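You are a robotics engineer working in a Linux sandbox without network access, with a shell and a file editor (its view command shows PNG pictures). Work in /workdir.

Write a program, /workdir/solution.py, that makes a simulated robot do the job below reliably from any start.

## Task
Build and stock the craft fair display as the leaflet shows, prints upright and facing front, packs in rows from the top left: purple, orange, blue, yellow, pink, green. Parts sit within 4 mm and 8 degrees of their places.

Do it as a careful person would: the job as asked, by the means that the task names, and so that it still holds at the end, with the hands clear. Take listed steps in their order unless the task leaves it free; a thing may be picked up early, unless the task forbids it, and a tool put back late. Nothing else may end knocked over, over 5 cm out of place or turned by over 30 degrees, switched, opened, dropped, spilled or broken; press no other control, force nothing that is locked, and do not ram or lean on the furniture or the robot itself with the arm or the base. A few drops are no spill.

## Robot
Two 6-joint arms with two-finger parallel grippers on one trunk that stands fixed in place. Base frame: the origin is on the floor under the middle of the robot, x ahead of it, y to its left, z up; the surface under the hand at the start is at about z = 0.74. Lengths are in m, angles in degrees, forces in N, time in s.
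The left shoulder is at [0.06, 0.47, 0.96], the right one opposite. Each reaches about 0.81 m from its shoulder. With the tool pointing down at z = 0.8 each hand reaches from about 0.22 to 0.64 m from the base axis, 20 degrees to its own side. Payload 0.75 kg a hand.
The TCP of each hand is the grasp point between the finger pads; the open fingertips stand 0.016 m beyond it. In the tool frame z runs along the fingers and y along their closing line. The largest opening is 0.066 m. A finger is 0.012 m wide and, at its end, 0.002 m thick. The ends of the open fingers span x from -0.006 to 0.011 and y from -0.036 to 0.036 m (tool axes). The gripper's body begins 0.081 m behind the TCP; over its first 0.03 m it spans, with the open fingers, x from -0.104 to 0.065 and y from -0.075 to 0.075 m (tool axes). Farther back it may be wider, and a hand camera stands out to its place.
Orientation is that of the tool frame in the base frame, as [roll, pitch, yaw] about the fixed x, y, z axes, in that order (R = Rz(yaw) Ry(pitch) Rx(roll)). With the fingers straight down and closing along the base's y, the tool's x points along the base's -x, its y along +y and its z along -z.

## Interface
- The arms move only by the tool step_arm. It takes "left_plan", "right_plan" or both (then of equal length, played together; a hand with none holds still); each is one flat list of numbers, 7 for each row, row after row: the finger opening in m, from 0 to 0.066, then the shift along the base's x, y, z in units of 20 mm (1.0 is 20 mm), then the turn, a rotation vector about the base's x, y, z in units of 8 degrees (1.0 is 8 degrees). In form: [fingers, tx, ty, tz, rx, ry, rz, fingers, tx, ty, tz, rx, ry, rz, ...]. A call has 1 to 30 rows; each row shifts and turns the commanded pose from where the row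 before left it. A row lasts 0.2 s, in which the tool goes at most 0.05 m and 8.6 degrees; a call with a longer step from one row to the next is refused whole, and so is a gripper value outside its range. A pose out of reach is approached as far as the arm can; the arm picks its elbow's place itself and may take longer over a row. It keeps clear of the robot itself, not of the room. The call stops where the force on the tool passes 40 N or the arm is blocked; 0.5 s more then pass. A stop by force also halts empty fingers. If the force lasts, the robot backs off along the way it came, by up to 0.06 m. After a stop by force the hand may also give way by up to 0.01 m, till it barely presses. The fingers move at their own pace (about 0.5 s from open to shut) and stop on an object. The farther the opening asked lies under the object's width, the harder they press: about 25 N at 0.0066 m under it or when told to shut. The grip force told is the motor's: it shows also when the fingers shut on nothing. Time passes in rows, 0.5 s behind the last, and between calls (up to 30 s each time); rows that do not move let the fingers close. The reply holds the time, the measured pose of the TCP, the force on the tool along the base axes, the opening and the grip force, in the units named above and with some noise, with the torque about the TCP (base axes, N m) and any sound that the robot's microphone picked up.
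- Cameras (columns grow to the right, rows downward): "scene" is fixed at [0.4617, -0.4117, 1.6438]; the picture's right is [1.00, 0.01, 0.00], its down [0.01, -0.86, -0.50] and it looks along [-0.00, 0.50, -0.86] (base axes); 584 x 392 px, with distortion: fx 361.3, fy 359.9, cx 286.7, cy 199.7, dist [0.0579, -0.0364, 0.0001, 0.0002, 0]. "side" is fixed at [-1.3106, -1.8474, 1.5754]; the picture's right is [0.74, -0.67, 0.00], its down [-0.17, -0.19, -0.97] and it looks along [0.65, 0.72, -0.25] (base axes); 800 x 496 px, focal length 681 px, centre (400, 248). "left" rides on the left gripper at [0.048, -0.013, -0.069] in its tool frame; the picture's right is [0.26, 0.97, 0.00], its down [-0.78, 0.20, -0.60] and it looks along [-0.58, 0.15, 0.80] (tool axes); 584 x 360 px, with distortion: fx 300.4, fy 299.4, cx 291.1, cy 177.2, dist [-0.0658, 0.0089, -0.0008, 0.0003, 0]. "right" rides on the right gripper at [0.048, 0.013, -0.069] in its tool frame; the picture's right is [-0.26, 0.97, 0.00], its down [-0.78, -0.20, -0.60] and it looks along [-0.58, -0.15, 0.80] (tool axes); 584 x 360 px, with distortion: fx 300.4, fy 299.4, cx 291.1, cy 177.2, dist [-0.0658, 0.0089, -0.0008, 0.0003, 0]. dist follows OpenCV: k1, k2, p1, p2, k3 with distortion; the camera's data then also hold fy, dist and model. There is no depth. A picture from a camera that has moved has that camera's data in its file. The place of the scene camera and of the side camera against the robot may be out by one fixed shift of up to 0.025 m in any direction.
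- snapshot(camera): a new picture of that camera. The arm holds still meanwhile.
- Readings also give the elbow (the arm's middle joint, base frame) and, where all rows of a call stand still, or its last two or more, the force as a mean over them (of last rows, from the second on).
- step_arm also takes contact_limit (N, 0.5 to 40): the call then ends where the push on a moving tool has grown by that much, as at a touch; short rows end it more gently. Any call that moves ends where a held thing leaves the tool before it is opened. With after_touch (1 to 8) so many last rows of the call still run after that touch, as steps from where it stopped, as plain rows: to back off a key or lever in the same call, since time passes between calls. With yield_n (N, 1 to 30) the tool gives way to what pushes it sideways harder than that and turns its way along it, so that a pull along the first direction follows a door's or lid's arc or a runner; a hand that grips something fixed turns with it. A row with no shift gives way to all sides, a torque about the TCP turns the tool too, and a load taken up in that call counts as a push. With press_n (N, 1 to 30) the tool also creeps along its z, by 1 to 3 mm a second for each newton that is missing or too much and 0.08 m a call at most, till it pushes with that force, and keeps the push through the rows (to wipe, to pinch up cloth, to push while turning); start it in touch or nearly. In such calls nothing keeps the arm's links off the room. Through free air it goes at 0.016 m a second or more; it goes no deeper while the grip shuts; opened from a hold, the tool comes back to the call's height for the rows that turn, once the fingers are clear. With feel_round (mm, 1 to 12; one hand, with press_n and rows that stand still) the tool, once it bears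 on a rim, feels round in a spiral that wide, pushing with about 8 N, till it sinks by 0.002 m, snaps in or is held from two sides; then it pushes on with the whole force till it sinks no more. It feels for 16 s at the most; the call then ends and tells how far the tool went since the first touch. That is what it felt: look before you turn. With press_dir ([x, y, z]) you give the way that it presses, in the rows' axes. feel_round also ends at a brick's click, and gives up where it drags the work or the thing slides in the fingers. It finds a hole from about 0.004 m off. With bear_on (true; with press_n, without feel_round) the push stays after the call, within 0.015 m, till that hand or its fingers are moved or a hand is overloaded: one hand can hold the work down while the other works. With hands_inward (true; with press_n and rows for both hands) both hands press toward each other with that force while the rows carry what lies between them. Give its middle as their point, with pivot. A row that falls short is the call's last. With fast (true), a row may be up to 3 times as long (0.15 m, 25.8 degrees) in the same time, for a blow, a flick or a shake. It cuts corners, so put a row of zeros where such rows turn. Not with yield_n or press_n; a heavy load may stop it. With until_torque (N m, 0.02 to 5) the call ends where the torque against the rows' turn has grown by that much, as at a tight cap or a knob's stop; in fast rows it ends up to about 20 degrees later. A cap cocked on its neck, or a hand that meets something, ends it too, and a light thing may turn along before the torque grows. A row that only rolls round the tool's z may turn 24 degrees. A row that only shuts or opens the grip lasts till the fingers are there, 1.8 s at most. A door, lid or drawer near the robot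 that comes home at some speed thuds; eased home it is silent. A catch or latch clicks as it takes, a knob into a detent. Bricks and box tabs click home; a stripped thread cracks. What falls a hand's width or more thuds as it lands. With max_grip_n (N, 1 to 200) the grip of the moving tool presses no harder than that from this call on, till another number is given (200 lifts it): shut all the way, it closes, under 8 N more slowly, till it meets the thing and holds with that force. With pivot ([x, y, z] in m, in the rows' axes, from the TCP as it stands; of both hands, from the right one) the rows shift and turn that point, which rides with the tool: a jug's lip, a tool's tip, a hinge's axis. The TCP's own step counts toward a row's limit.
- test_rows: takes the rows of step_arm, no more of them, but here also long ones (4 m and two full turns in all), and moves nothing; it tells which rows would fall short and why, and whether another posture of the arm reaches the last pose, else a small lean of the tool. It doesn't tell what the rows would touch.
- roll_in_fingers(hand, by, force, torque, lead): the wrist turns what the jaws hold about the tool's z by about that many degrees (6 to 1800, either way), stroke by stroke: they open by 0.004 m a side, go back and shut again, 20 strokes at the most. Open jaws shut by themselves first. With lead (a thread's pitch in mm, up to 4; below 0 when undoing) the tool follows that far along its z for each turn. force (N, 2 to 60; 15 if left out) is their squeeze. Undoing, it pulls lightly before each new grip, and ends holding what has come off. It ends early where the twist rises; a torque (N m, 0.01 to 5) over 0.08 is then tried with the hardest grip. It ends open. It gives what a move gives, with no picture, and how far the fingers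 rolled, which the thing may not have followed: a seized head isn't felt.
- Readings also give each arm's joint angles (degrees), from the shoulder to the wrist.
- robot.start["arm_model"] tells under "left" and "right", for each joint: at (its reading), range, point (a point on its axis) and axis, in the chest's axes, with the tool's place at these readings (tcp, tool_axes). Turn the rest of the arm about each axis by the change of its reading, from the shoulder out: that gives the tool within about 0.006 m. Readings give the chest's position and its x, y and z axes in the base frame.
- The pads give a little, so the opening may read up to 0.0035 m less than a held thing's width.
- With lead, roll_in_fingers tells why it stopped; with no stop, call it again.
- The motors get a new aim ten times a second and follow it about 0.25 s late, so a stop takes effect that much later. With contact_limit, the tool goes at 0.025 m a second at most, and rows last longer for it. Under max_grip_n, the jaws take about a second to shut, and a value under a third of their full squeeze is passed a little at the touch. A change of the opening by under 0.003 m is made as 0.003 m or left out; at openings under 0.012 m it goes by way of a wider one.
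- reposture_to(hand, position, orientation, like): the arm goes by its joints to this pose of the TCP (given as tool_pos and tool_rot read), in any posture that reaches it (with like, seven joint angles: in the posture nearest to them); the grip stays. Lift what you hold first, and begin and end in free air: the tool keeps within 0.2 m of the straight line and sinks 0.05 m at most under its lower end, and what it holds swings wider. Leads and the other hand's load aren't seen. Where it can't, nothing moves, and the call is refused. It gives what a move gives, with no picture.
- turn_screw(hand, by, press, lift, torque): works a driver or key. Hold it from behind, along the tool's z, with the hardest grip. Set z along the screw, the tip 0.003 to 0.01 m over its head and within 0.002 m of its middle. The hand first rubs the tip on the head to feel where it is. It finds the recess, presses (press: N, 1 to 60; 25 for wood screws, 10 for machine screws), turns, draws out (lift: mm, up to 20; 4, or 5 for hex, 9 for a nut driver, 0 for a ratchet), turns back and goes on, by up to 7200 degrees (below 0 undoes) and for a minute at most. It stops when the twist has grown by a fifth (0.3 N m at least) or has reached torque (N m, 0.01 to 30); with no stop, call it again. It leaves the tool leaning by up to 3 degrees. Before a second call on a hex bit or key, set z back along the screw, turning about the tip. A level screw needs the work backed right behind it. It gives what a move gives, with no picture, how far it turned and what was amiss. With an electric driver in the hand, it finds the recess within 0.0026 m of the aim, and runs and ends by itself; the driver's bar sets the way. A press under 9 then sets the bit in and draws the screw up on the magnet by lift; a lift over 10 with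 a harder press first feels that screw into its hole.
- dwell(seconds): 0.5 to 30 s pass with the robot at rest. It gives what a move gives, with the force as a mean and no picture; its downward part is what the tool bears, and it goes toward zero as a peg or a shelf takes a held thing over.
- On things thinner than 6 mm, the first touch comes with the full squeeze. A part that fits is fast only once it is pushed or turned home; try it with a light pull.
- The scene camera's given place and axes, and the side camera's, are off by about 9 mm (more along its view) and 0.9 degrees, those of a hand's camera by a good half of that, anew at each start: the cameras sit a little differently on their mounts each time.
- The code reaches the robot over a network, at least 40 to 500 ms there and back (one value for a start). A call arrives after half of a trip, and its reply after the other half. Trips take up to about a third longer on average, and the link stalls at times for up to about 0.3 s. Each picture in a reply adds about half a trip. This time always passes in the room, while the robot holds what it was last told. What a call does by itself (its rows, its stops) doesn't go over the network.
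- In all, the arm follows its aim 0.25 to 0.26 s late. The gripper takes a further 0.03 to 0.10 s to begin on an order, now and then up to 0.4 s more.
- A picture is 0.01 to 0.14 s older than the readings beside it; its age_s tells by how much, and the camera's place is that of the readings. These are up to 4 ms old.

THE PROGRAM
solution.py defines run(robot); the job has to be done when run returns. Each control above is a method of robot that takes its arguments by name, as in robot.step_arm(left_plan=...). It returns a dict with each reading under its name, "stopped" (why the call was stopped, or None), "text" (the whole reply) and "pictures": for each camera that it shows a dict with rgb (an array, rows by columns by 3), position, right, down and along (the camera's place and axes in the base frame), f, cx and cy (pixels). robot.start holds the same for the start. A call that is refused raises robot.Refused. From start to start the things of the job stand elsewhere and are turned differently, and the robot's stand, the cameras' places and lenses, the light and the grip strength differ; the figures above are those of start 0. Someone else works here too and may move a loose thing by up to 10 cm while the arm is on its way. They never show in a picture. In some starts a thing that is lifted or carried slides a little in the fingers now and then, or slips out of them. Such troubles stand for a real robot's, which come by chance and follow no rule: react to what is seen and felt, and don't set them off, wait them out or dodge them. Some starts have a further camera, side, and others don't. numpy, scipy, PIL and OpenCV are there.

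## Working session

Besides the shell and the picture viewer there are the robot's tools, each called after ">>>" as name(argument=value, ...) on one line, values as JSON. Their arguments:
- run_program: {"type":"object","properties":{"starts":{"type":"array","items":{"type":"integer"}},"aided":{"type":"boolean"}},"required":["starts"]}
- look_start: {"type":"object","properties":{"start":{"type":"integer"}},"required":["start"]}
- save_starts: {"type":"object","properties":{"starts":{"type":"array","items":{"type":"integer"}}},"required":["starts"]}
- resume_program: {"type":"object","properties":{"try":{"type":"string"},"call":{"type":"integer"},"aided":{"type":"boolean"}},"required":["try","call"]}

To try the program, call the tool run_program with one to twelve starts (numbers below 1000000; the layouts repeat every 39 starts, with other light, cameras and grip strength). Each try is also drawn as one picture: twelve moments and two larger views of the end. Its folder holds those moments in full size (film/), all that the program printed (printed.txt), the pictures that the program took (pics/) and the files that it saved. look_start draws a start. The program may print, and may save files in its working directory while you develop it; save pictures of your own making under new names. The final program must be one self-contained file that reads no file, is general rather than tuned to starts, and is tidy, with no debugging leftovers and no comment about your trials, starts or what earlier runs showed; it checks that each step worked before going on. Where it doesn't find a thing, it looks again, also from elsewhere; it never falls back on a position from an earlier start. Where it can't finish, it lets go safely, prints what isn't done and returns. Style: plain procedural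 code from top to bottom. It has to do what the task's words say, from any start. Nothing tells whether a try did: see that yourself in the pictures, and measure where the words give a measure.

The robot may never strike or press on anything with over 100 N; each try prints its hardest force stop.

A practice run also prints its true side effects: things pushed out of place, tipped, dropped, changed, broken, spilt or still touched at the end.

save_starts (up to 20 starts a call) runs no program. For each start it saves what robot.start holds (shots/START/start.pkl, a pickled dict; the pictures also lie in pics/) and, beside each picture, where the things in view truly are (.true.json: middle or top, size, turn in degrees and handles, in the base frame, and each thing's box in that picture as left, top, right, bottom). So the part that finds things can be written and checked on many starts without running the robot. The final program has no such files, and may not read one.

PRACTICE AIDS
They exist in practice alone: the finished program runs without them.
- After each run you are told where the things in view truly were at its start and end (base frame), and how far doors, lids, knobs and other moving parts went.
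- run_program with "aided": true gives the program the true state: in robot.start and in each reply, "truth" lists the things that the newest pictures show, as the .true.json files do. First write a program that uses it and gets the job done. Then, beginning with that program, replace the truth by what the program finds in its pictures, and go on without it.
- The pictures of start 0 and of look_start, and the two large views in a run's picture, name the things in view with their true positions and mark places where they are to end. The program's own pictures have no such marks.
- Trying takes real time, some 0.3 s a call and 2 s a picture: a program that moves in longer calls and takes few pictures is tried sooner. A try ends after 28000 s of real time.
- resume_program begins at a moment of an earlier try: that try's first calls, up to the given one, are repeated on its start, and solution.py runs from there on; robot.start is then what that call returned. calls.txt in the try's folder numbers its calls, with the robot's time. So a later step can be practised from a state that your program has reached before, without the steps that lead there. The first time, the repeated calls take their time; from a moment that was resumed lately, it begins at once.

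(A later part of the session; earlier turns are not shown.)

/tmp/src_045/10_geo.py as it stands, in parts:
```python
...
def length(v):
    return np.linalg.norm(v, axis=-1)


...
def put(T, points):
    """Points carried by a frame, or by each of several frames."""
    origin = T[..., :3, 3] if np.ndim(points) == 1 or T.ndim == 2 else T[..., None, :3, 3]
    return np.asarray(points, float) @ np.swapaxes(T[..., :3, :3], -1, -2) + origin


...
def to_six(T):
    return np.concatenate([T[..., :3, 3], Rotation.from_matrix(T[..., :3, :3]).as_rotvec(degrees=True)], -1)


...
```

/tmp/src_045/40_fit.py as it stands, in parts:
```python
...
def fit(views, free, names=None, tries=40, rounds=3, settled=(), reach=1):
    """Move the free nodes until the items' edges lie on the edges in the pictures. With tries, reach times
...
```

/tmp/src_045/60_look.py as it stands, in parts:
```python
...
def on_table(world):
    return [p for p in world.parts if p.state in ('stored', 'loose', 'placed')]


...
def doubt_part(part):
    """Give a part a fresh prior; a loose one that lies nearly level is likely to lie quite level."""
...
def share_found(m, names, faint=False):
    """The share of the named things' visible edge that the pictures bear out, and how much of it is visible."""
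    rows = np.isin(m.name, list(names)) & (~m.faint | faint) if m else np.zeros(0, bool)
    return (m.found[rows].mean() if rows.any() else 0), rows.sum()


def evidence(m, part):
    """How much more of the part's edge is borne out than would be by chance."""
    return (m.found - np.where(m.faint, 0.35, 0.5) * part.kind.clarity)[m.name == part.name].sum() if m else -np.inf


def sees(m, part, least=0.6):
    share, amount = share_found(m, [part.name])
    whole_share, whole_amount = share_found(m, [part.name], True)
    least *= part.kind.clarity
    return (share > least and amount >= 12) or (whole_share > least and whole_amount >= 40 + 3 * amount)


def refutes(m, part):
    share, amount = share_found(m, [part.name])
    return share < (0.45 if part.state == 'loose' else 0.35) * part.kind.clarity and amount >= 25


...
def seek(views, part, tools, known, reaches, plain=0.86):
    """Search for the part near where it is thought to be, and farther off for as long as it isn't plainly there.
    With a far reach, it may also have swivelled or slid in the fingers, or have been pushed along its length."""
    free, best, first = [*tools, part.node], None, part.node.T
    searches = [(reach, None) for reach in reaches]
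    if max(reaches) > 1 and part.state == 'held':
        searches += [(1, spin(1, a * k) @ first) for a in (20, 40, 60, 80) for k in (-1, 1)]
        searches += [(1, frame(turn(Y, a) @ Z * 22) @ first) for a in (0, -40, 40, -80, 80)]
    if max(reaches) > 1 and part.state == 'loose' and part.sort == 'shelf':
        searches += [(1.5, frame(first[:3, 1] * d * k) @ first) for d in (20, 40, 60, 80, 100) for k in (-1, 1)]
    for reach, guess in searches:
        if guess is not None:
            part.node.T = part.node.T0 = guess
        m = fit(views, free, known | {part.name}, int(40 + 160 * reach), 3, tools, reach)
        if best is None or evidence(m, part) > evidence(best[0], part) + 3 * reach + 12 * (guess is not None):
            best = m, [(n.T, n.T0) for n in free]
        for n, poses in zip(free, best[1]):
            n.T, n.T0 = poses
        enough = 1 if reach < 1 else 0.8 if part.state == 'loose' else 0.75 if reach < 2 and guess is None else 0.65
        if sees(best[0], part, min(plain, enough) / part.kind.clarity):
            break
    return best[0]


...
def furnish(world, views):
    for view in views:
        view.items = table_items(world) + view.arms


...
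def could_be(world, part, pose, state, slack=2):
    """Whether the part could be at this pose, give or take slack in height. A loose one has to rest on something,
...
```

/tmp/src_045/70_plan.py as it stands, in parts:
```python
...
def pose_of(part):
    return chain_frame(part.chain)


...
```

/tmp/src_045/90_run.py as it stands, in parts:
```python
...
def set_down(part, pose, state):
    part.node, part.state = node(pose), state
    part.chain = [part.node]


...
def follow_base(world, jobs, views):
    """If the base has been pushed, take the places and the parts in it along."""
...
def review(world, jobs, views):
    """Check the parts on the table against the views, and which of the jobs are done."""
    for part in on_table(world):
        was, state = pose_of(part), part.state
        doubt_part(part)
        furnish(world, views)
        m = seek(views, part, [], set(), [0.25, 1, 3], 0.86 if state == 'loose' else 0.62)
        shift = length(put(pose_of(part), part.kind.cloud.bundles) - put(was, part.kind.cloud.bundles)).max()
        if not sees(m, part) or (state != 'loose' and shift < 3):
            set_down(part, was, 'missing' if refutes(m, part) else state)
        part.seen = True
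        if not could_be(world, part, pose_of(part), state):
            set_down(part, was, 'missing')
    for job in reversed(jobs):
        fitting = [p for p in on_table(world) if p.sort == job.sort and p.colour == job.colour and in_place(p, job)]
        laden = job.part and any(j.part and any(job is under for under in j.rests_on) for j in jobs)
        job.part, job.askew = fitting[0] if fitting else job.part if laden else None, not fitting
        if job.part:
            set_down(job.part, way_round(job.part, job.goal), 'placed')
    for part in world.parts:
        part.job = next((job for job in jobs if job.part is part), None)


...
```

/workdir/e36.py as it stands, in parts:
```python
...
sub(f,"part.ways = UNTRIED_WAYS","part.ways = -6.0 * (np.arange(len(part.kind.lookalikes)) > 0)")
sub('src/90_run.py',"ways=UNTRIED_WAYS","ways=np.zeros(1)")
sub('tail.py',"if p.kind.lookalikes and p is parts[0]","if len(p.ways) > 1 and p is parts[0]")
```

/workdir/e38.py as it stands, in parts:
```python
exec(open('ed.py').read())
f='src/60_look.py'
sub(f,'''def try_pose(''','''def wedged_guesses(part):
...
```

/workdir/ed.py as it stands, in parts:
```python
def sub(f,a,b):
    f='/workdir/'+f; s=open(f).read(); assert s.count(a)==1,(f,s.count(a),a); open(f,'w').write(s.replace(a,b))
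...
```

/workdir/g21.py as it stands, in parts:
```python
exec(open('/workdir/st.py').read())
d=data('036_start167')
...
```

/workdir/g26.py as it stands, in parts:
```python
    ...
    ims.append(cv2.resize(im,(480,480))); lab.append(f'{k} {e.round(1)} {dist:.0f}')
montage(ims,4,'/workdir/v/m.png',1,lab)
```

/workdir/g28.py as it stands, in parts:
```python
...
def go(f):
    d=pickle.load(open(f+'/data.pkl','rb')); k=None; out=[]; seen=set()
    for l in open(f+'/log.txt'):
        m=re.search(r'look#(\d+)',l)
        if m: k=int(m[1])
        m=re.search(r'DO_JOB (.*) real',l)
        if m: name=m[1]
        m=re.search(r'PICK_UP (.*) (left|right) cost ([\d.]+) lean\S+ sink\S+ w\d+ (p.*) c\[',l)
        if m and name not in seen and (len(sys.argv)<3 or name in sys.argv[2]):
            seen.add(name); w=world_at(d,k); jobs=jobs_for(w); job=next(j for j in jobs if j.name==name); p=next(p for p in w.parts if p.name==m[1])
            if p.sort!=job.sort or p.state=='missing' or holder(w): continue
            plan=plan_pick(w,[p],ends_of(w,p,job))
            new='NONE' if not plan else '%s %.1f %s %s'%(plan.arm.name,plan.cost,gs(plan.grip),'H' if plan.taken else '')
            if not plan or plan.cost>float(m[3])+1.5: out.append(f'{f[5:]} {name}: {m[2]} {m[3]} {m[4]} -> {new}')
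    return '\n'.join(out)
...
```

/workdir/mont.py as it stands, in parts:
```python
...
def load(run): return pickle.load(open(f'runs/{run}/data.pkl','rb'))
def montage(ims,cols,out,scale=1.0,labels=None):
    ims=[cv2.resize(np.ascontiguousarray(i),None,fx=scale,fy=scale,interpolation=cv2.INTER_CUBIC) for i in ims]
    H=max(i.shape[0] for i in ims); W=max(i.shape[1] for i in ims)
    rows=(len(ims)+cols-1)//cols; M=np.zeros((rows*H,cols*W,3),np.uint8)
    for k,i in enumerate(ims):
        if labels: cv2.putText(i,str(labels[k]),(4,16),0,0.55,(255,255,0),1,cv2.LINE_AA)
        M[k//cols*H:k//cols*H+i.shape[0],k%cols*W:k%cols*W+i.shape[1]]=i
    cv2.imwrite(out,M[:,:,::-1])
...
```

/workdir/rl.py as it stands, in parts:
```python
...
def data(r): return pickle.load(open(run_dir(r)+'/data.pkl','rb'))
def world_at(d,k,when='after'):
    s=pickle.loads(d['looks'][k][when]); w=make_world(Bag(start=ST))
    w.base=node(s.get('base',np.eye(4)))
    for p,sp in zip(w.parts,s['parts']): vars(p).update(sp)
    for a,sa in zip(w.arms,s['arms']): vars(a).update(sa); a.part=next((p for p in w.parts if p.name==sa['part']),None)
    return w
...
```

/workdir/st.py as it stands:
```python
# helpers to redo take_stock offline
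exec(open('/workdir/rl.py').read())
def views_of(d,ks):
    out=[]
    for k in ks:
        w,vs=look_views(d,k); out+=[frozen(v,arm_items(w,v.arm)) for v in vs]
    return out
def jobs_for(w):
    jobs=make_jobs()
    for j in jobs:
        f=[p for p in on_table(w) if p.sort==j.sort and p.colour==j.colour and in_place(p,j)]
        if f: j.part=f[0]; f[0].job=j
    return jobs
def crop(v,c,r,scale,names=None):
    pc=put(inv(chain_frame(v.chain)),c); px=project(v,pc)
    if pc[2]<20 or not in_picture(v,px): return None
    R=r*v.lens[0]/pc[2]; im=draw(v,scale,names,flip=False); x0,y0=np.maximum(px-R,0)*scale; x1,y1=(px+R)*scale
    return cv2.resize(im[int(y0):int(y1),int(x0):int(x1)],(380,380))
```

```bash
cd /workdir; cat > h1.py <<'EOF'
exec(open('/workdir/st.py').read())
d=data('045_start174')
for ks in ([80,81],range(80,86),range(80,88)):
    w=world_at(d,80,'before'); jobs=jobs_for(w); views=views_of(d,ks)
    print('views',list(ks),[j.name for j in jobs if not j.part])
    follow_base(w,jobs,views)
    for part in on_table(w):
        was,state=pose_of(part),part.state
        doubt_part(part); furnish(w,views)
        m=seek(views,part,[],set(),[0.25,1,3],0.62)
        shift=length(put(pose_of(part),part.kind.cloud.bundles)-put(was,part.kind.cloud.bundles)).max()
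        print('  ',part.name,state,'%.2f/%d'%share_found(m,[part.name]),'%.2f/%d'%share_found(m,[part.name],True),'sees',sees(m,part),'ref',refutes(m,part),'shift %.1f'%shift,to_six(pose_of(part)).round(1),could_be(w,part,pose_of(part),state))
        set_down(part,was,state)
EOF
OMP_NUM_THREADS=1 python h1.py; grep -n "def in_place" -A14 src/*.py
```

```text
views [80, 81] []
   side 1 placed 0.79/24 0.81/42 sees True ref False shift 1.5 [ 0.4 84.8  3.  -0.3  0.3 -0. ] True
   side 2 placed 0.93/15 0.94/17 sees True ref False shift 1.1 [  0.6 -84.9   3.    0.3   0.1   0.2] True
   pack 1 placed 0.00/0 0.00/0 sees False ref False shift 0.0 [27.7 42.6 77.  -0.1 -0.2 -0.2] True
   pack 2 placed 0.00/0 0.00/0 sees False ref False shift 0.0 [-46.4 -39.9  28.9   0.2  -0.    0.1] True
   pack 3 placed 0.00/0 0.00/0 sees False ref False shift 0.0 [ -8.2 -38.5  53.1   0.2   0.    0.2] True
   pack 4 placed 0.00/0 0.00/0 sees False ref False shift 0.0 [ 28.7 -39.7  77.1  -0.   -0.2  -0.1] True
   pack 5 placed 0.87/15 0.69/26 sees True ref False shift 0.6 [-47.   38.6  29.   -0.1   0.1   0.5] True
   pack 6 placed 1.00/3 1.00/7 sees False ref False shift 0.3 [-8.5 38.  53.3 -0.1  0.3 -0.3] True
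   shelf 1 placed 0.84/19 0.87/30 sees True ref False shift 0.9 [28.   0.4 69.6 -0.1 -0.3 -0.1] True
   shelf 2 placed 0.94/34 0.95/37 sees True ref False shift 0.9 [-46.8  -0.9  20.7   0.3  -0.4  -0. ] True
   shelf 3 placed 0.91/35 0.91/55 sees True ref False shift 0.7 [-8.9  0.8 45.4  0.1 -0.4  0. ] True
   sign placed 0.00/0 0.00/0 sees False ref False shift 0.0 [ 60.6   0.2 127.8  -0.1  -0.2  -0.2] True
   spray placed 0.85/55 0.85/55 sees True ref False shift 0.3 [ -41.5 -141.3    3.9   -0.1   -0.2  -89.9] True
   tag placed 0.69/13 0.79/28 sees True ref False shift 0.2 [-47.6 141.    1.8   0.2   0.2  -0.2] True
views [80, 81, 82, 83, 84, 85] []
   side 1 placed 0.73/82 0.76/167 sees True ref False shift 2.2 [ 0.6 84.8  2.8  0.  -0.2  0.1] True
   side 2 placed 0.90/70 0.83/109 sees True ref False shift 0.4 [  0.7 -84.9   2.9   0.1  -0.1   0.3] True
   pack 1 placed 0.93/76 0.97/143 sees True ref False shift 1.2 [27.9 42.5 77.   0.8 -0.6 -0.1] True
   pack 2 placed 0.80/10 0.85/20 sees False ref False shift 0.4 [-46.5 -39.9  28.9   0.5   0.1   0.1] True
   pack 3 placed 0.90/31 0.93/55 sees True ref False shift 0.4 [ -8.4 -38.7  53.    0.3  -0.1   0.3] True
   pack 4 placed 0.89/35 0.88/58 sees True ref False shift 0.5 [ 28.5 -39.8  77.   -0.1  -0.4  -0.4] True
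   pack 5 placed 0.96/50 0.91/95 sees True ref False shift 0.6 [-46.9  38.4  28.9  -0.2   0.3   0.7] True
   pack 6 placed 0.94/48 0.96/89 sees True ref False shift 1.5 [-8.8 38.2 53.2 -1.   0.2  0. ] True
   shelf 1 placed 0.81/227 0.81/369 sees True ref False shift 0.9 [28.4  0.5 69.5 -0.1 -1.5 -0. ] True
   shelf 2 placed 0.74/134 0.82/220 sees True ref False shift 0.9 [-47.   -1.   20.7   0.2   0.3  -0. ] True
   shelf 3 placed 0.90/193 0.92/322 sees True ref False shift 0.9 [-9.   0.3 45.3 -0.1  0.  -0. ] True
   sign placed 0.99/191 0.88/444 sees True ref False shift 0.7 [ 60.5  -0.4 127.7  -0.2  -0.1  -0.2] True
   spray placed 0.88/74 0.88/74 sees True ref False shift 0.5 [ -41.5 -141.3    4.     0.2    0.   -89.8] True
   tag placed 0.84/63 0.79/116 sees True ref False shift 0.4 [-47.6 140.9   2.    0.3  -0.   -0.2] True
views [80, 81, 82, 83, 84, 85, 86, 87] []
   side 1 placed 0.70/142 0.69/289 sees True ref False shift 2.2 [ 0.5 84.7  2.9 -0.  -0.1  0. ] True
   side 2 placed 0.86/107 0.80/191 sees True ref False shift 0.4 [  0.7 -84.9   2.8   0.1  -0.1   0.4] True
   pack 1 placed 0.92/127 0.93/233 sees True ref False shift 1.2 [27.7 42.4 77.   0.8 -0.5 -0.2] True
   pack 2 placed 0.91/34 0.92/62 sees True ref False shift 0.5 [-46.6 -39.9  28.9   0.6   0.1   0. ] True
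   pack 3 placed 0.91/74 0.93/137 sees True ref False shift 0.4 [ -8.5 -38.7  52.9   0.1   0.1   0.3] True
   pack 4 placed 0.92/85 0.89/150 sees True ref False shift 0.5 [ 28.7 -39.7  76.9  -0.1  -0.4  -0.5] True
   pack 5 placed 0.94/93 0.91/170 sees True ref False shift 0.5 [-46.5  38.5  28.9  -0.4  -0.1   0.7] True
   pack 6 placed 0.91/86 0.94/160 sees True ref False shift 1.5 [-8.5 38.3 53.2 -1.   0.1  0.1] True
   shelf 1 placed 0.84/324 0.86/580 sees True ref False shift 1.0 [28.3  0.5 69.5 -0.1 -1.4 -0. ] True
   shelf 2 placed 0.87/205 0.90/382 sees True ref False shift 3.8 [-49.7  -1.   20.8   0.4   7.   -0.1] True
   shelf 3 placed 0.95/327 0.95/555 sees True ref False shift 1.0 [-9.1  0.3 45.3 -0.1  0.5 -0. ] True
   sign placed 0.90/299 0.86/849 sees True ref False shift 0.5 [ 60.6  -0.3 127.8  -0.1  -0.   -0.2] True
   spray placed 0.85/78 0.85/78 sees True ref False shift 0.4 [ -41.6 -141.3    4.     0.1    0.   -89.8] True
   tag placed 0.88/92 0.78/164 sees True ref False shift 0.4 [-47.5 140.9   2.    0.2  -0.1  -0.2] True
src/80_skill.py:187:def in_place(part, job):
src/80_skill.py-188-    points, T = np.vstack([part.kind.seat, part.kind.shape.centre]), way_round(part, job.goal)
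src/80_skill.py-189-    return length(put(T, points) - put(job.goal, points)).max() < 3.8 and gap(T, job.goal)[1] < 7
src/80_skill.py-190-
src/80_skill.py-191-
src/80_skill.py-192-def watch_post(world, watcher, points, others, frontal):
src/80_skill.py-193-    """A posture from which an empty hand's camera sees the points; with frontal, from the front if it can."""
src/80_skill.py-194-    for (steep, wide), (near, far) in itertools.product([(50, 45)] * frontal + [(80, 126)], [(130, 230), (230, 380)]):
src/80_skill.py-195-        q = find_view(world, watcher, points, near, far, others, (15, steep), heading=(-wide, wide))
src/80_skill.py-196-        if q is not None:
src/80_skill.py-197-            return q
src/80_skill.py-198-    raise Setback('no place to look from')
src/80_skill.py-199-
src/80_skill.py-200-
src/80_skill.py-201-def put_in(world, arm, job, way):
```

```bash
cd /workdir; cat src/40_fit.py; cat > h2.py <<'EOF'
exec(open('/workdir/st.py').read())
d=data('045_start174')
w=world_at(d,80,'before'); jobs=jobs_for(w); views=views_of(d,range(80,88))
part=[p for p in w.parts if p.name=='shelf 2'][0]
was=pose_of(part)
ims=[]
doubt_part(part); furnish(w,views)
m=fit(views,[part.node],{part.name},0)
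print('%.2f/%d'%share_found(m,[part.name]),evidence(m,part),to_six(pose_of(part)).round(1))
for v in np.unique(m.view): 
    r=(m.view==v)&(m.name==part.name); print(v,r.sum(),m.found[r].mean().round(2))
c=put(was,part.kind.shape.centre)
for v in views[4:]: ims.append(crop(v,c,110,3,[part.name]))
set_down(part,was,'placed'); doubt_part(part); furnish(w,views)
m=seek(views,part,[],set(),[0.25,1,3],0.62)
print('%.2f/%d'%share_found(m,[part.name]),evidence(m,part),to_six(pose_of(part)).round(1))
for v in np.unique(m.view): 
    r=(m.view==v)&(m.name==part.name); print(v,r.sum(),m.found[r].mean().round(2))
for v in views[4:]: ims.append(crop(v,c,110,3,[part.name]))
montage([i for i in ims if i is not None],4,'/workdir/v/m.png',1)
EOF
OMP_NUM_THREADS=1 python h2.py
```

```text
# ---------------------------------------------------------------- fitting shapes to pictures
# A node is a frame with a Gaussian prior. A view has a chain of nodes that leads to its camera,
# and items: shapes, each with the chain of nodes that leads to it.

EDGE_NOISE, SHAPE_ERROR, HUE_BOOST = 1.2, 0.22, 1.7


def node(T, sigma=None, cov=None):
    if sigma is not None:
        cov = np.diag(np.square(np.asarray(sigma, float)))
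    return Bag(T=T.copy(), T0=T.copy(), cov=cov, post=cov)


def spread(mm, degrees):
    return [mm] * 3 + [degrees] * 3


def chain_frame(chain):
    T = np.eye(4)
    for n in chain:
        T = T @ n.T
    return T


def item(shape, chain, name='', pale=False):
    return Bag(shape=shape, chain=list(chain), name=name, pale=pale)


def make_view(picture, chain):
    lens = (picture['f'], picture.get('fy', picture['f']), picture['cx'], picture['cy'],
            np.array(picture.get('dist', np.zeros(5)), float))
    return Bag(rgb=np.asarray(picture['rgb'], np.float32), lens=lens, chain=list(chain), items=[])


def project(view, points):
    """Pixels of points that are given in the camera's frame."""
    fx, fy, cx, cy, (k1, k2, p1, p2, k3) = view.lens
    x, y = (points[..., i] / np.maximum(points[..., 2], 1.0) for i in (0, 1))
    r2 = np.minimum(x * x + y * y, 2.0)
    k = 1 + r2 * (k1 + r2 * (k2 + r2 * k3))
    return np.stack([fx * (x * k + 2 * p1 * x * y + p2 * (r2 + 2 * x * x)) + cx,
                     fy * (y * k + p1 * (r2 + 2 * y * y) + 2 * p2 * x * y) + cy], -1)


def pixel_rays(view, pixels):
    fx, fy, cx, cy, dist = view.lens
    K = np.array([[fx, 0, cx], [0, fy, cy], [0, 0, 1]])
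    xy = cv2.undistortPoints(np.asarray(pixels, float).reshape(-1, 1, 2), K, dist).reshape(-1, 2)
    return np.c_[xy, np.ones(len(xy))]


def in_picture(view, pixels, margin=3):
    h, w = view.rgb.shape[:2]
    return ((pixels >= margin) & (pixels <= np.array([w, h]) - 1 - margin)).all(-1)


def colours_at(view, pixels):
    pixels = pixels.astype(np.float32)
    return cv2.remap(view.rgb, pixels[..., 0], pixels[..., 1], cv2.INTER_LINEAR, borderMode=cv2.BORDER_REPLICATE)


def cast(view, rays, skip=()):
    """The first item that each ray of the camera meets: its t and its number (-1 for none)."""
    camera = chain_frame(view.chain)
    first, which = np.full(len(rays), np.inf), np.full(len(rays), -1)
    for k, it in enumerate(view.items):
        if it.name not in skip:
            T = inv(chain_frame(it.chain)) @ camera
            t = ray_hits(it.shape, T[:3, 3], rays @ T[:3, :3].T)
            which[t < first] = k
            first = np.minimum(first, t)
    return first, which


def edge_samples(view, chosen, step):
    """Points on the visible edges of the chosen items, about step pixels apart, in the camera's frame."""
    to_camera = inv(chain_frame(view.chain))
    rows = []
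    for k in chosen:
        s, T = view.items[k].shape, to_camera @ chain_frame(view.items[k].chain)
        sight = unit(inv(T)[:3, 3] - s.p)
        f1, f2 = (sight * s.n1).sum(1), (sight * s.n2).sum(1)
        seen = np.choose(s.rule.astype(int),
                         [np.maximum(f1, f2) > 0.03, f1 > 0.03, (f1 > 0.03) & (f2 < 0), f1 * f2 < 0, f1 > 0.28])
        p = put(T, s.p)
        i = np.flatnonzero(seen & (p[:, 2] > 15) & in_picture(view, project(view, p)))
        along = s.along[i] @ T[:3, :3].T
        run = project(view, p[i] + along * 0.05) - project(view, p[i] - along * 0.05)
        scale = length(run) * 10
        keep = (np.diff(np.floor(np.cumsum(scale * SPACING) / step), prepend=0) > 0) & (s.end[i] * scale > 1.5)
        i, run = i[keep], unit(run[keep])
        upward = np.where((f1 > f2)[i, None], s.n1[i], s.n2[i]) @ chain_frame(view.items[k].chain)[2, :3]
        rows.append(np.c_[p[i], put(T, s.p[i] + s.lift[i]), s.dark[i] @ T[:3, :3].T, run[:, 1], -run[:, 0],
                          np.full(len(i), k), (f1[i] > 0) & (f2[i] > 0) & (s.rule[i] < 4), (upward > 0.9) & (s.rule[i] == 0)])
    rows = np.vstack(rows)
    p, probe, dark, normal = rows[:, :3], rows[:, 3:6], rows[:, 6:9], rows[:, 9:11]
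    own = rows[:, 11].astype(int)
    aside = np.c_[normal, np.zeros(len(p))] * probe[:, 2:] * 2.5 / view.lens[0]
    t, which = cast(view, np.vstack([probe, p + aside, p - aside]))
    t, which = t.reshape(3, -1), which.reshape(3, -1)
    covered = (t[1:] < 0.97) & (which[1:] != own)
    keep = (t[0] > 0.999) & ~covered.any(0)
    tones = np.array([it.shape.tone for it in view.items] + [MIXED])[which]
    polarity = np.where(tones[1] * tones[2] < 0, np.sign(tones[1]), 0)
    alike = (tones[1] == tones[2]) & ((tones[1] == DARK) | ((tones[1] == WOODEN) & (rows[:, 13] > 0)))
    towards_dark = ((project(view, p + 0.1 * dark) - project(view, p)) * normal).sum(1)
    polarity = np.where(np.abs(dark).sum(1) > 0, -np.sign(towards_dark), polarity)
    return Bag(p=p[keep], normal=normal[keep], item=own[keep], faint=((rows[:, 12] > 0) | alike)[keep],
               polarity=polarity[keep], pixel=project(view, p[keep]))


def edge_candidates(view, s, reach, count):
    """The strongest steps in colour within reach across each sample: their offsets in pixels, and their weights."""
    offsets = np.arange(-int(np.max(reach)) - 1.5, int(np.max(reach)) + 1.6, 0.5)
    line = s.pixel[:, None] + offsets[:, None] * s.normal[:, None]
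    run = np.c_[-s.normal[:, 1], s.normal[:, 0]][:, None]
    strips = [colours_at(view, line + k * run) for k in (-2, -1, 0, 1, 2)]
    strips = [strip + HUE_BOOST * (strip - strip.mean(2, keepdims=True)) for strip in strips]
    profile = sum(strips) / 5
    rise = profile[:, 3:] - profile[:, :-3]
    size = np.sqrt((rise ** 2).mean(2))
    slant = np.sqrt(((strips[3] + strips[4] - strips[0] - strips[1]) ** 2).mean(2))[:, 1:-2] / 4
    before, middle, after = size[:, :-2], size[:, 1:-1], size[:, 2:]
    contrast = middle / (4 + 0.035 * profile[:, 2:-3].mean(2))
    weight = np.clip(contrast - 0.6, 0, None) ** 2
    weight = weight / (weight + 2) / (1 + (slant[:, 1:-1] / (0.45 * middle + 1)) ** 4)
    weight *= (middle >= before) & (middle > after) & in_picture(view, line[:, 2:-3], 2)
    weight *= np.where(rise[:, 1:-1].sum(2) * s.polarity[:, None] < 0, 0.03, 1)
    weight *= 0.4 + 0.6 * middle / (cv2.dilate(middle, np.ones((1, 13))) + 1e-6)
    weight *= np.abs(offsets[2:-3] + 0.25) <= np.reshape(reach, (-1, 1))
    fine = 0.25 * (before - after) / np.minimum(before - 2 * middle + after, -1e-6)
    best = np.argsort(-weight, 1)[:, :count]
    where = offsets[2:-3] + 0.25 + np.clip(fine, -0.25, 0.25)
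    return np.take_along_axis(where, best, 1), np.take_along_axis(weight, best, 1)


def in_the_dark(view, s):
    """The samples of pale items that lie where the picture is dark, and so can only be on the mat's printed lines."""
    dark = np.zeros(len(s.p), bool)
    for rows in [s.item == k for k in np.unique(s.item) if view.items[k].pale]:
        beside = colours_at(view, s.pixel[rows] + np.reshape([-3.5, -1.5, 1.5, 3.5], (4, 1, 1)) * s.normal[rows]).max(2)
        dark[rows] = np.percentile(beside.reshape(2, 2, -1).min(1).max(0), 70) < 0.42 * np.percentile(view.rgb[::8, ::8].max(2), 97)
    return dark


def edge_pull(view, s):
    """How far each sample moves along its normal, in pixels, for each mm along the camera's axes."""
    nudge = 0.05 * np.eye(3)[:, None]
    return ((project(view, s.p + nudge) - project(view, s.p - nudge)) * s.normal).sum(2).T * 10


def edge_jacobian(view, s, free):
    """How far each sample moves along its normal, in pixels, for each motion of each free node."""
    pull = edge_pull(view, s)
    to_camera = inv(chain_frame(view.chain))
    J = np.zeros((len(s.p), 6 * len(free)))
    chains = [(view.chain, np.ones(len(s.p), bool), -1)]
    chains += [(view.items[k].chain, s.item == k, 1) for k in np.unique(s.item)]
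    for chain, rows, sign in chains:
        T = to_camera
        for n in chain:
            T = T @ n.T
            for j in [j for j, f in enumerate(free) if f is n]:
                J[rows, 6 * j:6 * j + 3] += sign * pull[rows] @ T[:3, :3]
                lever = np.cross(s.p[rows] - T[:3, 3], pull[rows])
                J[rows, 6 * j + 3:6 * j + 6] += sign * np.radians(lever @ T[:3, :3])
    return J


def moves_with(view, it, free):
    return any(any(n is f for n in it.chain) != any(n is f for n in view.chain) for f in free)


def measure(views, free, names, cov, step, most):
    """Look for the edges of the named items (all, without names) as far as cov lets them stray."""
    parts = []
    for v, view in enumerate(views):
        chosen = [k for k, it in enumerate(view.items)
                  if len(it.shape.p) and (names is None or it.name in names) and moves_with(view, it, free)]
        s = edge_samples(view, chosen, step) if chosen else None
        if s is None or not len(s.p):
            continue
        J = edge_jacobian(view, s, free)
        stray = np.sqrt(((J @ cov) * J).sum(1))
        play = SHAPE_ERROR * view.lens[0] / s.p[:, 2]
        where, weight = edge_candidates(view, s, np.clip(3 * stray + 2.5 + 2 * play, 3, 70), most)
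        parts.append((J, where, weight, stray, play, np.array([view.items[k].name for k in s.item]), s.faint,
                      in_the_dark(view, s), np.full(len(J), v), s.pixel))
    if not parts:
        return None
    fields = ('J', 'where', 'weight', 'stray', 'play', 'name', 'faint', 'dark', 'view', 'pixel')
    return Bag(**{f: np.concatenate(column) for f, column in zip(fields, zip(*parts))})


def settle(m, starts, mean, info, widths):
    """Pull each start toward the edge candidates, ever more narrowly. Gives the results and their scores."""
    d, J = starts.copy(), m.J
    outer = (J[:, :, None] * J[:, None, :]).reshape(len(J), -1) if len(d) > 1 else None
    for width in widths:
        width = np.hypot(np.reshape(width, (-1, 1)), m.play).astype(np.float32)
        miss = (m.where[None] - (d @ J.T)[:, :, None]).astype(np.float32)
        like = m.weight * np.exp(-0.5 * (miss / width[..., None]) ** 2)
        total = like.sum(2) + 0.12
        trust = np.where(m.faint, 0.5, 1) / np.maximum(EDGE_NOISE, 2 * width) ** 2
        w, pull = like.sum(2) / total * trust, (like * miss).sum(2) / total * trust
        A = info + ((w @ outer).reshape(len(d), *info.shape) if len(d) > 1 else ((J.T * w) @ J)[None])
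        d = d + np.linalg.solve(A, (pull @ J + (mean - d) @ info)[..., None])[..., 0]
    score = np.log(total / 0.12).sum(1) - 1.5 * (((d - mean) @ info) * (d - mean)).sum(1)
    return d, score, A, like.sum(2)


def fit(views, free, names=None, tries=40, rounds=3, settled=(), reach=1):
    """Move the free nodes until the items' edges lie on the edges in the pictures. With tries, reach times
    their priors is searched first, but for the settled nodes. Gives the last measurement, or None."""
    size = 6 * len(free)
    prior = np.zeros((size, size))
    for j, n in enumerate(free):
        prior[6 * j:6 * j + 6, 6 * j:6 * j + 6] = n.cov
    info, rng, m = np.linalg.inv(prior), np.random.default_rng(0), None
    searched = reach * np.repeat([all(n is not other for other in settled) for n in free], 6)
    for k in range(rounds):
        mean = np.concatenate([to_six(inv(n.T) @ n.T0) for n in free])
        wide = k == 0 and tries > 0
        m = measure(views, free, names, prior * np.outer(searched, searched) * wide, 7 if wide else 4, 5 if wide else 2)
        if m is None:
            return None
        if wide:
            starts = rng.standard_normal((tries, size)) @ np.linalg.cholesky(prior).T * searched
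            starts[0] = 0
            top = np.clip(np.sqrt((m.stray ** 2).sum() / (1 + (m.stray > 0).sum())) * 0.35, 1.5, 8)
            d, score, A, like = settle(m, starts, mean, info, np.geomspace(np.resize([top, top, 0.5 * top + 0.4], tries), 0.8, 10))
        else:
            d, score, A, like = settle(m, np.zeros((1, size)), mean, info,
                                       [1.5, 1.2, 1, 0.8, 0.6] if k < rounds - 1 else [0.8, 0.6, 0.45, 0.45, 0.45])
        best = np.argmax(score)
        m.cov, m.found = np.linalg.inv(A[best]), (like[best] > 0.1) & ~m.dark
        for j, n in enumerate(free):
            n.T = n.T @ from_six(d[best, 6 * j:6 * j + 6])
            n.post = m.cov[6 * j:6 * j + 6, 6 * j:6 * j + 6]
    return m

0.74/225 148.75 [-47.1  -1.   20.7   0.2   0.4  -0. ]
0 38 0.95
2 15 0.93
4 87 0.76
5 82 0.83
6 107 0.83
7 61 0.75
0.87/205 179.55 [-49.7  -1.   20.8   0.4   7.   -0.1]
0 37 0.86
2 16 0.56
4 84 0.96
5 81 0.88
6 107 0.89
7 57 0.98
```

View /workdir/v/m.png

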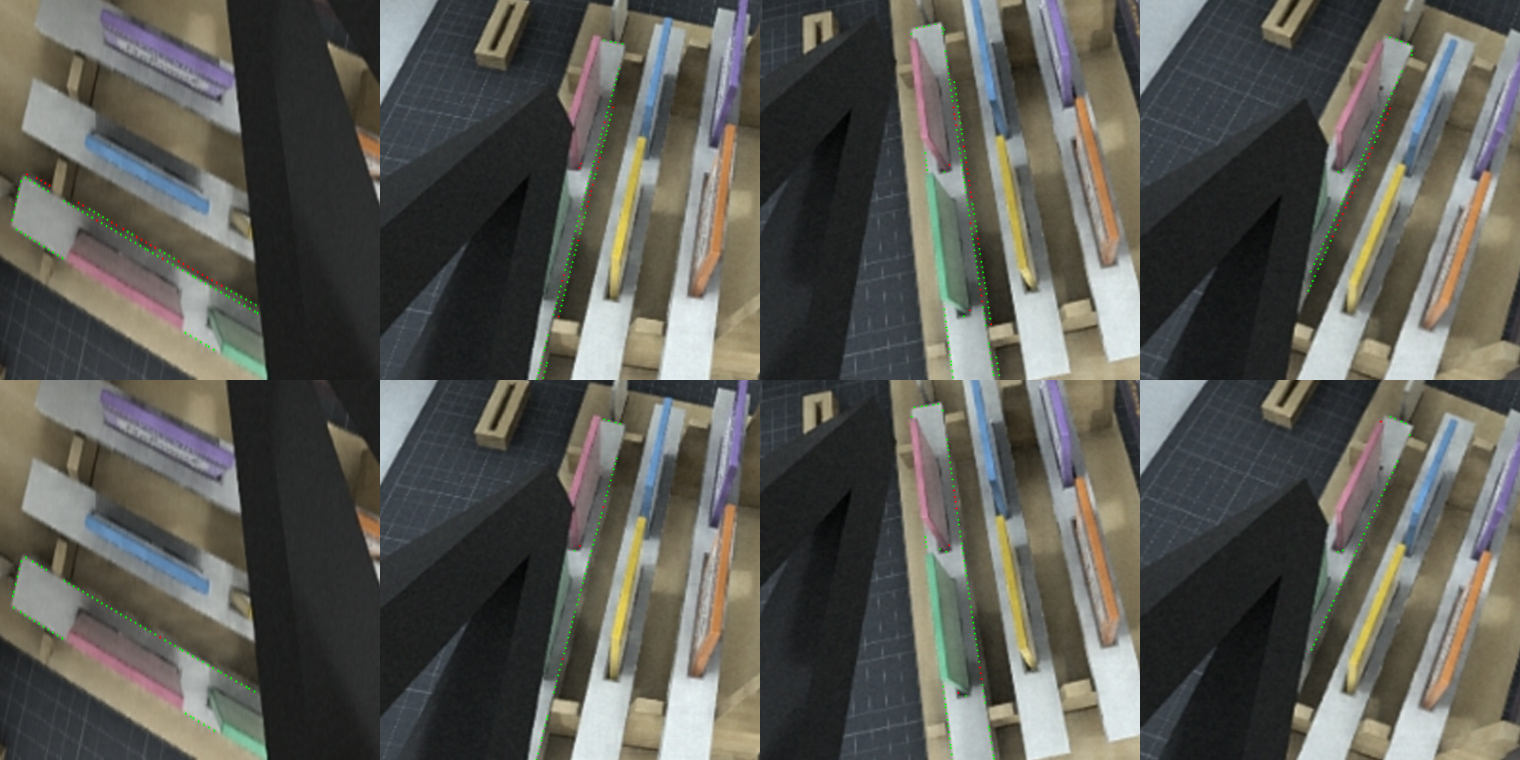

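```bash
cd /workdir; cat > h3.py <<'EOF'
exec(open('/workdir/st.py').read())
import multiprocessing as mp
def one(r):
    d=pickle.load(open(r+'/data.pkl','rb'))
    L=d['looks']; k=len(L)
    while k>0 and not L[k-1]['parts']: k-=1
    if k>=len(L): return r,[]
    out=[]
    w=world_at(d,k,'before'); jobs=jobs_for(w); views=views_of(d,range(k,len(L)))
    for part in on_table(w):
        was,state=pose_of(part),part.state
        row=[]
        for reaches in ([0.25,1,3],[0,0.25,1,3],None):
            set_down(part,was,state); doubt_part(part); furnish(w,views)
            m=seek(views,part,[],set(),reaches,0.62) if reaches else fit(views,[part.node],{part.name},0)
            shift=length(put(pose_of(part),part.kind.cloud.bundles)-put(was,part.kind.cloud.bundles)).max()
            row+=[share_found(m,[part.name])[0],share_found(m,[part.name])[1],shift]
        set_down(part,was,state)
        out.append((part.name,np.round(row,2)))
    return r,out
rs=sorted(glob.glob('runs/045_*'))+sorted(glob.glob('runs/034_*'))
rs=[r for r in rs if os.path.exists(r+'/data.pkl')]
with mp.Pool(os.cpu_count()) as P:
    for r,out in P.imap(one,rs):
        print(r,len(out))
        for n,row in out:
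            if max(row[2],row[5],row[8])>2 or min(row[0],row[6])<0.7: print('   ',n,row)
EOF
nproc; time OMP_NUM_THREADS=1 python h3.py
```

```text
2
runs/045_start170 14
runs/045_start171 14
runs/045_start172 14
runs/045_start173 14
    shelf 1 [  0.95 266.     2.37   0.95 266.     2.37   0.95 279.     2.45]
runs/045_start174 14
    side 1 [  0.7  142.     2.2    0.69 142.     2.2    0.69 142.     2.18]
    shelf 2 [  0.87 205.     3.8    0.87 178.     3.98   0.74 225.     1.01]
runs/045_start175 14
    side 1 [  0.66 163.     0.76   0.66 163.     0.76   0.67 163.     0.75]
    sign [  0.67 262.     0.64   0.67 262.     0.64   0.68 263.     0.62]
runs/045_start176 14
    side 1 [  0.66 117.     0.26   0.66 116.     0.26   0.65 117.     0.25]
runs/045_start177 14
runs/045_start178 14
runs/045_start179 14
runs/045_start180 14
runs/045_start181 14
    shelf 2 [  0.75 116.     3.31   0.76 116.     3.31   0.76 115.     3.31]
runs/034_start146 14
    sign [  0.69 127.     0.99   0.69 127.     0.99   0.69 127.     1.  ]
runs/034_start147 14
runs/034_start148 14
    side 1 [ 0.83 84.    2.    0.82 83.    2.02  0.82 83.    2.02]
    side 2 [ 0.69 45.    0.47  0.73 45.    0.88  0.73 45.    0.93]
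    shelf 3 [  0.93 148.     3.53   0.93 149.     3.5    0.94 149.     4.4 ]
runs/034_start149 14
runs/034_start150 14
    side 1 [  0.58 107.     0.51   0.58 107.     0.51   0.58 106.     0.52]
    shelf 2 [ 0.9  90.    2.46  0.9  90.    2.46  0.9  86.    2.36]
    shelf 3 [  0.97 152.     2.34   0.97 152.     2.34   0.96 153.     2.34]
    sign [ 0.97 58.    3.91  0.97 59.    3.71  0.97 59.    3.85]
runs/034_start151 14
runs/034_start152 14
    side 1 [ 0.7  96.    0.7   0.69 97.    0.65  0.69 97.    0.71]
runs/034_start153 14
runs/034_start154 14
runs/034_start155 14
    spray [  0.68 179.     0.28   0.68 180.     0.28   0.72 179.     0.22]
runs/034_start156 14
runs/034_start157 14
real	0m32.286s
user	0m59.707s
sys	0m0.636s
```

```bash
cd /workdir; cat > /tmp/e.py <<'EOF'
exec(open('/workdir/ed.py').read())
sub('src/60_look.py',"int(40 + 160 * reach), 3, tools, reach)","int(40 + 160 * reach) if reach else 0, 3, tools, reach)")
sub('src/90_run.py',"set(), [0.25, 1, 3], 0.86","set(), [0, 0.25, 1, 3], 0.86")
EOF
python /tmp/e.py; OMP_NUM_THREADS=1 python h3.py | grep -A2 174; cat g28.py
```

```text
runs/045_start174 14
    side 1 [  0.7  142.     2.2    0.69 142.     2.18   0.69 142.     2.18]
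    shelf 2 [  0.87 205.     3.8    0.74 225.     1.01   0.74 225.     1.01]
exec(open('st.py').read())
import re
def gs(g): T = g.T[0]; return 'p%s a%s' % (put(T, PAD).round().astype(int), T[:3, 2].round(2))
def go(f):
    d=pickle.load(open(f+'/data.pkl','rb')); k=None; out=[]; seen=set()
    for l in open(f+'/log.txt'):
        m=re.search(r'look#(\d+)',l)
        if m: k=int(m[1])
        m=re.search(r'DO_JOB (.*) real',l)
        if m: name=m[1]
        m=re.search(r'PICK_UP (.*) (left|right) cost ([\d.]+) lean\S+ sink\S+ w\d+ (p.*) c\[',l)
        if m and name not in seen and (len(sys.argv)<3 or name in sys.argv[2]):
            seen.add(name); w=world_at(d,k); jobs=jobs_for(w); job=next(j for j in jobs if j.name==name); p=next(p for p in w.parts if p.name==m[1])
            if p.sort!=job.sort or p.state=='missing' or holder(w): continue
            plan=plan_pick(w,[p],ends_of(w,p,job))
            new='NONE' if not plan else '%s %.1f %s %s'%(plan.arm.name,plan.cost,gs(plan.grip),'H' if plan.taken else '')
            if not plan or plan.cost>float(m[3])+1.5: out.append(f'{f[5:]} {name}: {m[2]} {m[3]} {m[4]} -> {new}')
    return '\n'.join(out)
from multiprocessing import Pool
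with Pool(2) as P:
    for s in P.imap(go,sorted(sum((glob.glob(f'runs/{x}*') for x in sys.argv[1].split()),[]))):
        if s: print(s,flush=True)
```

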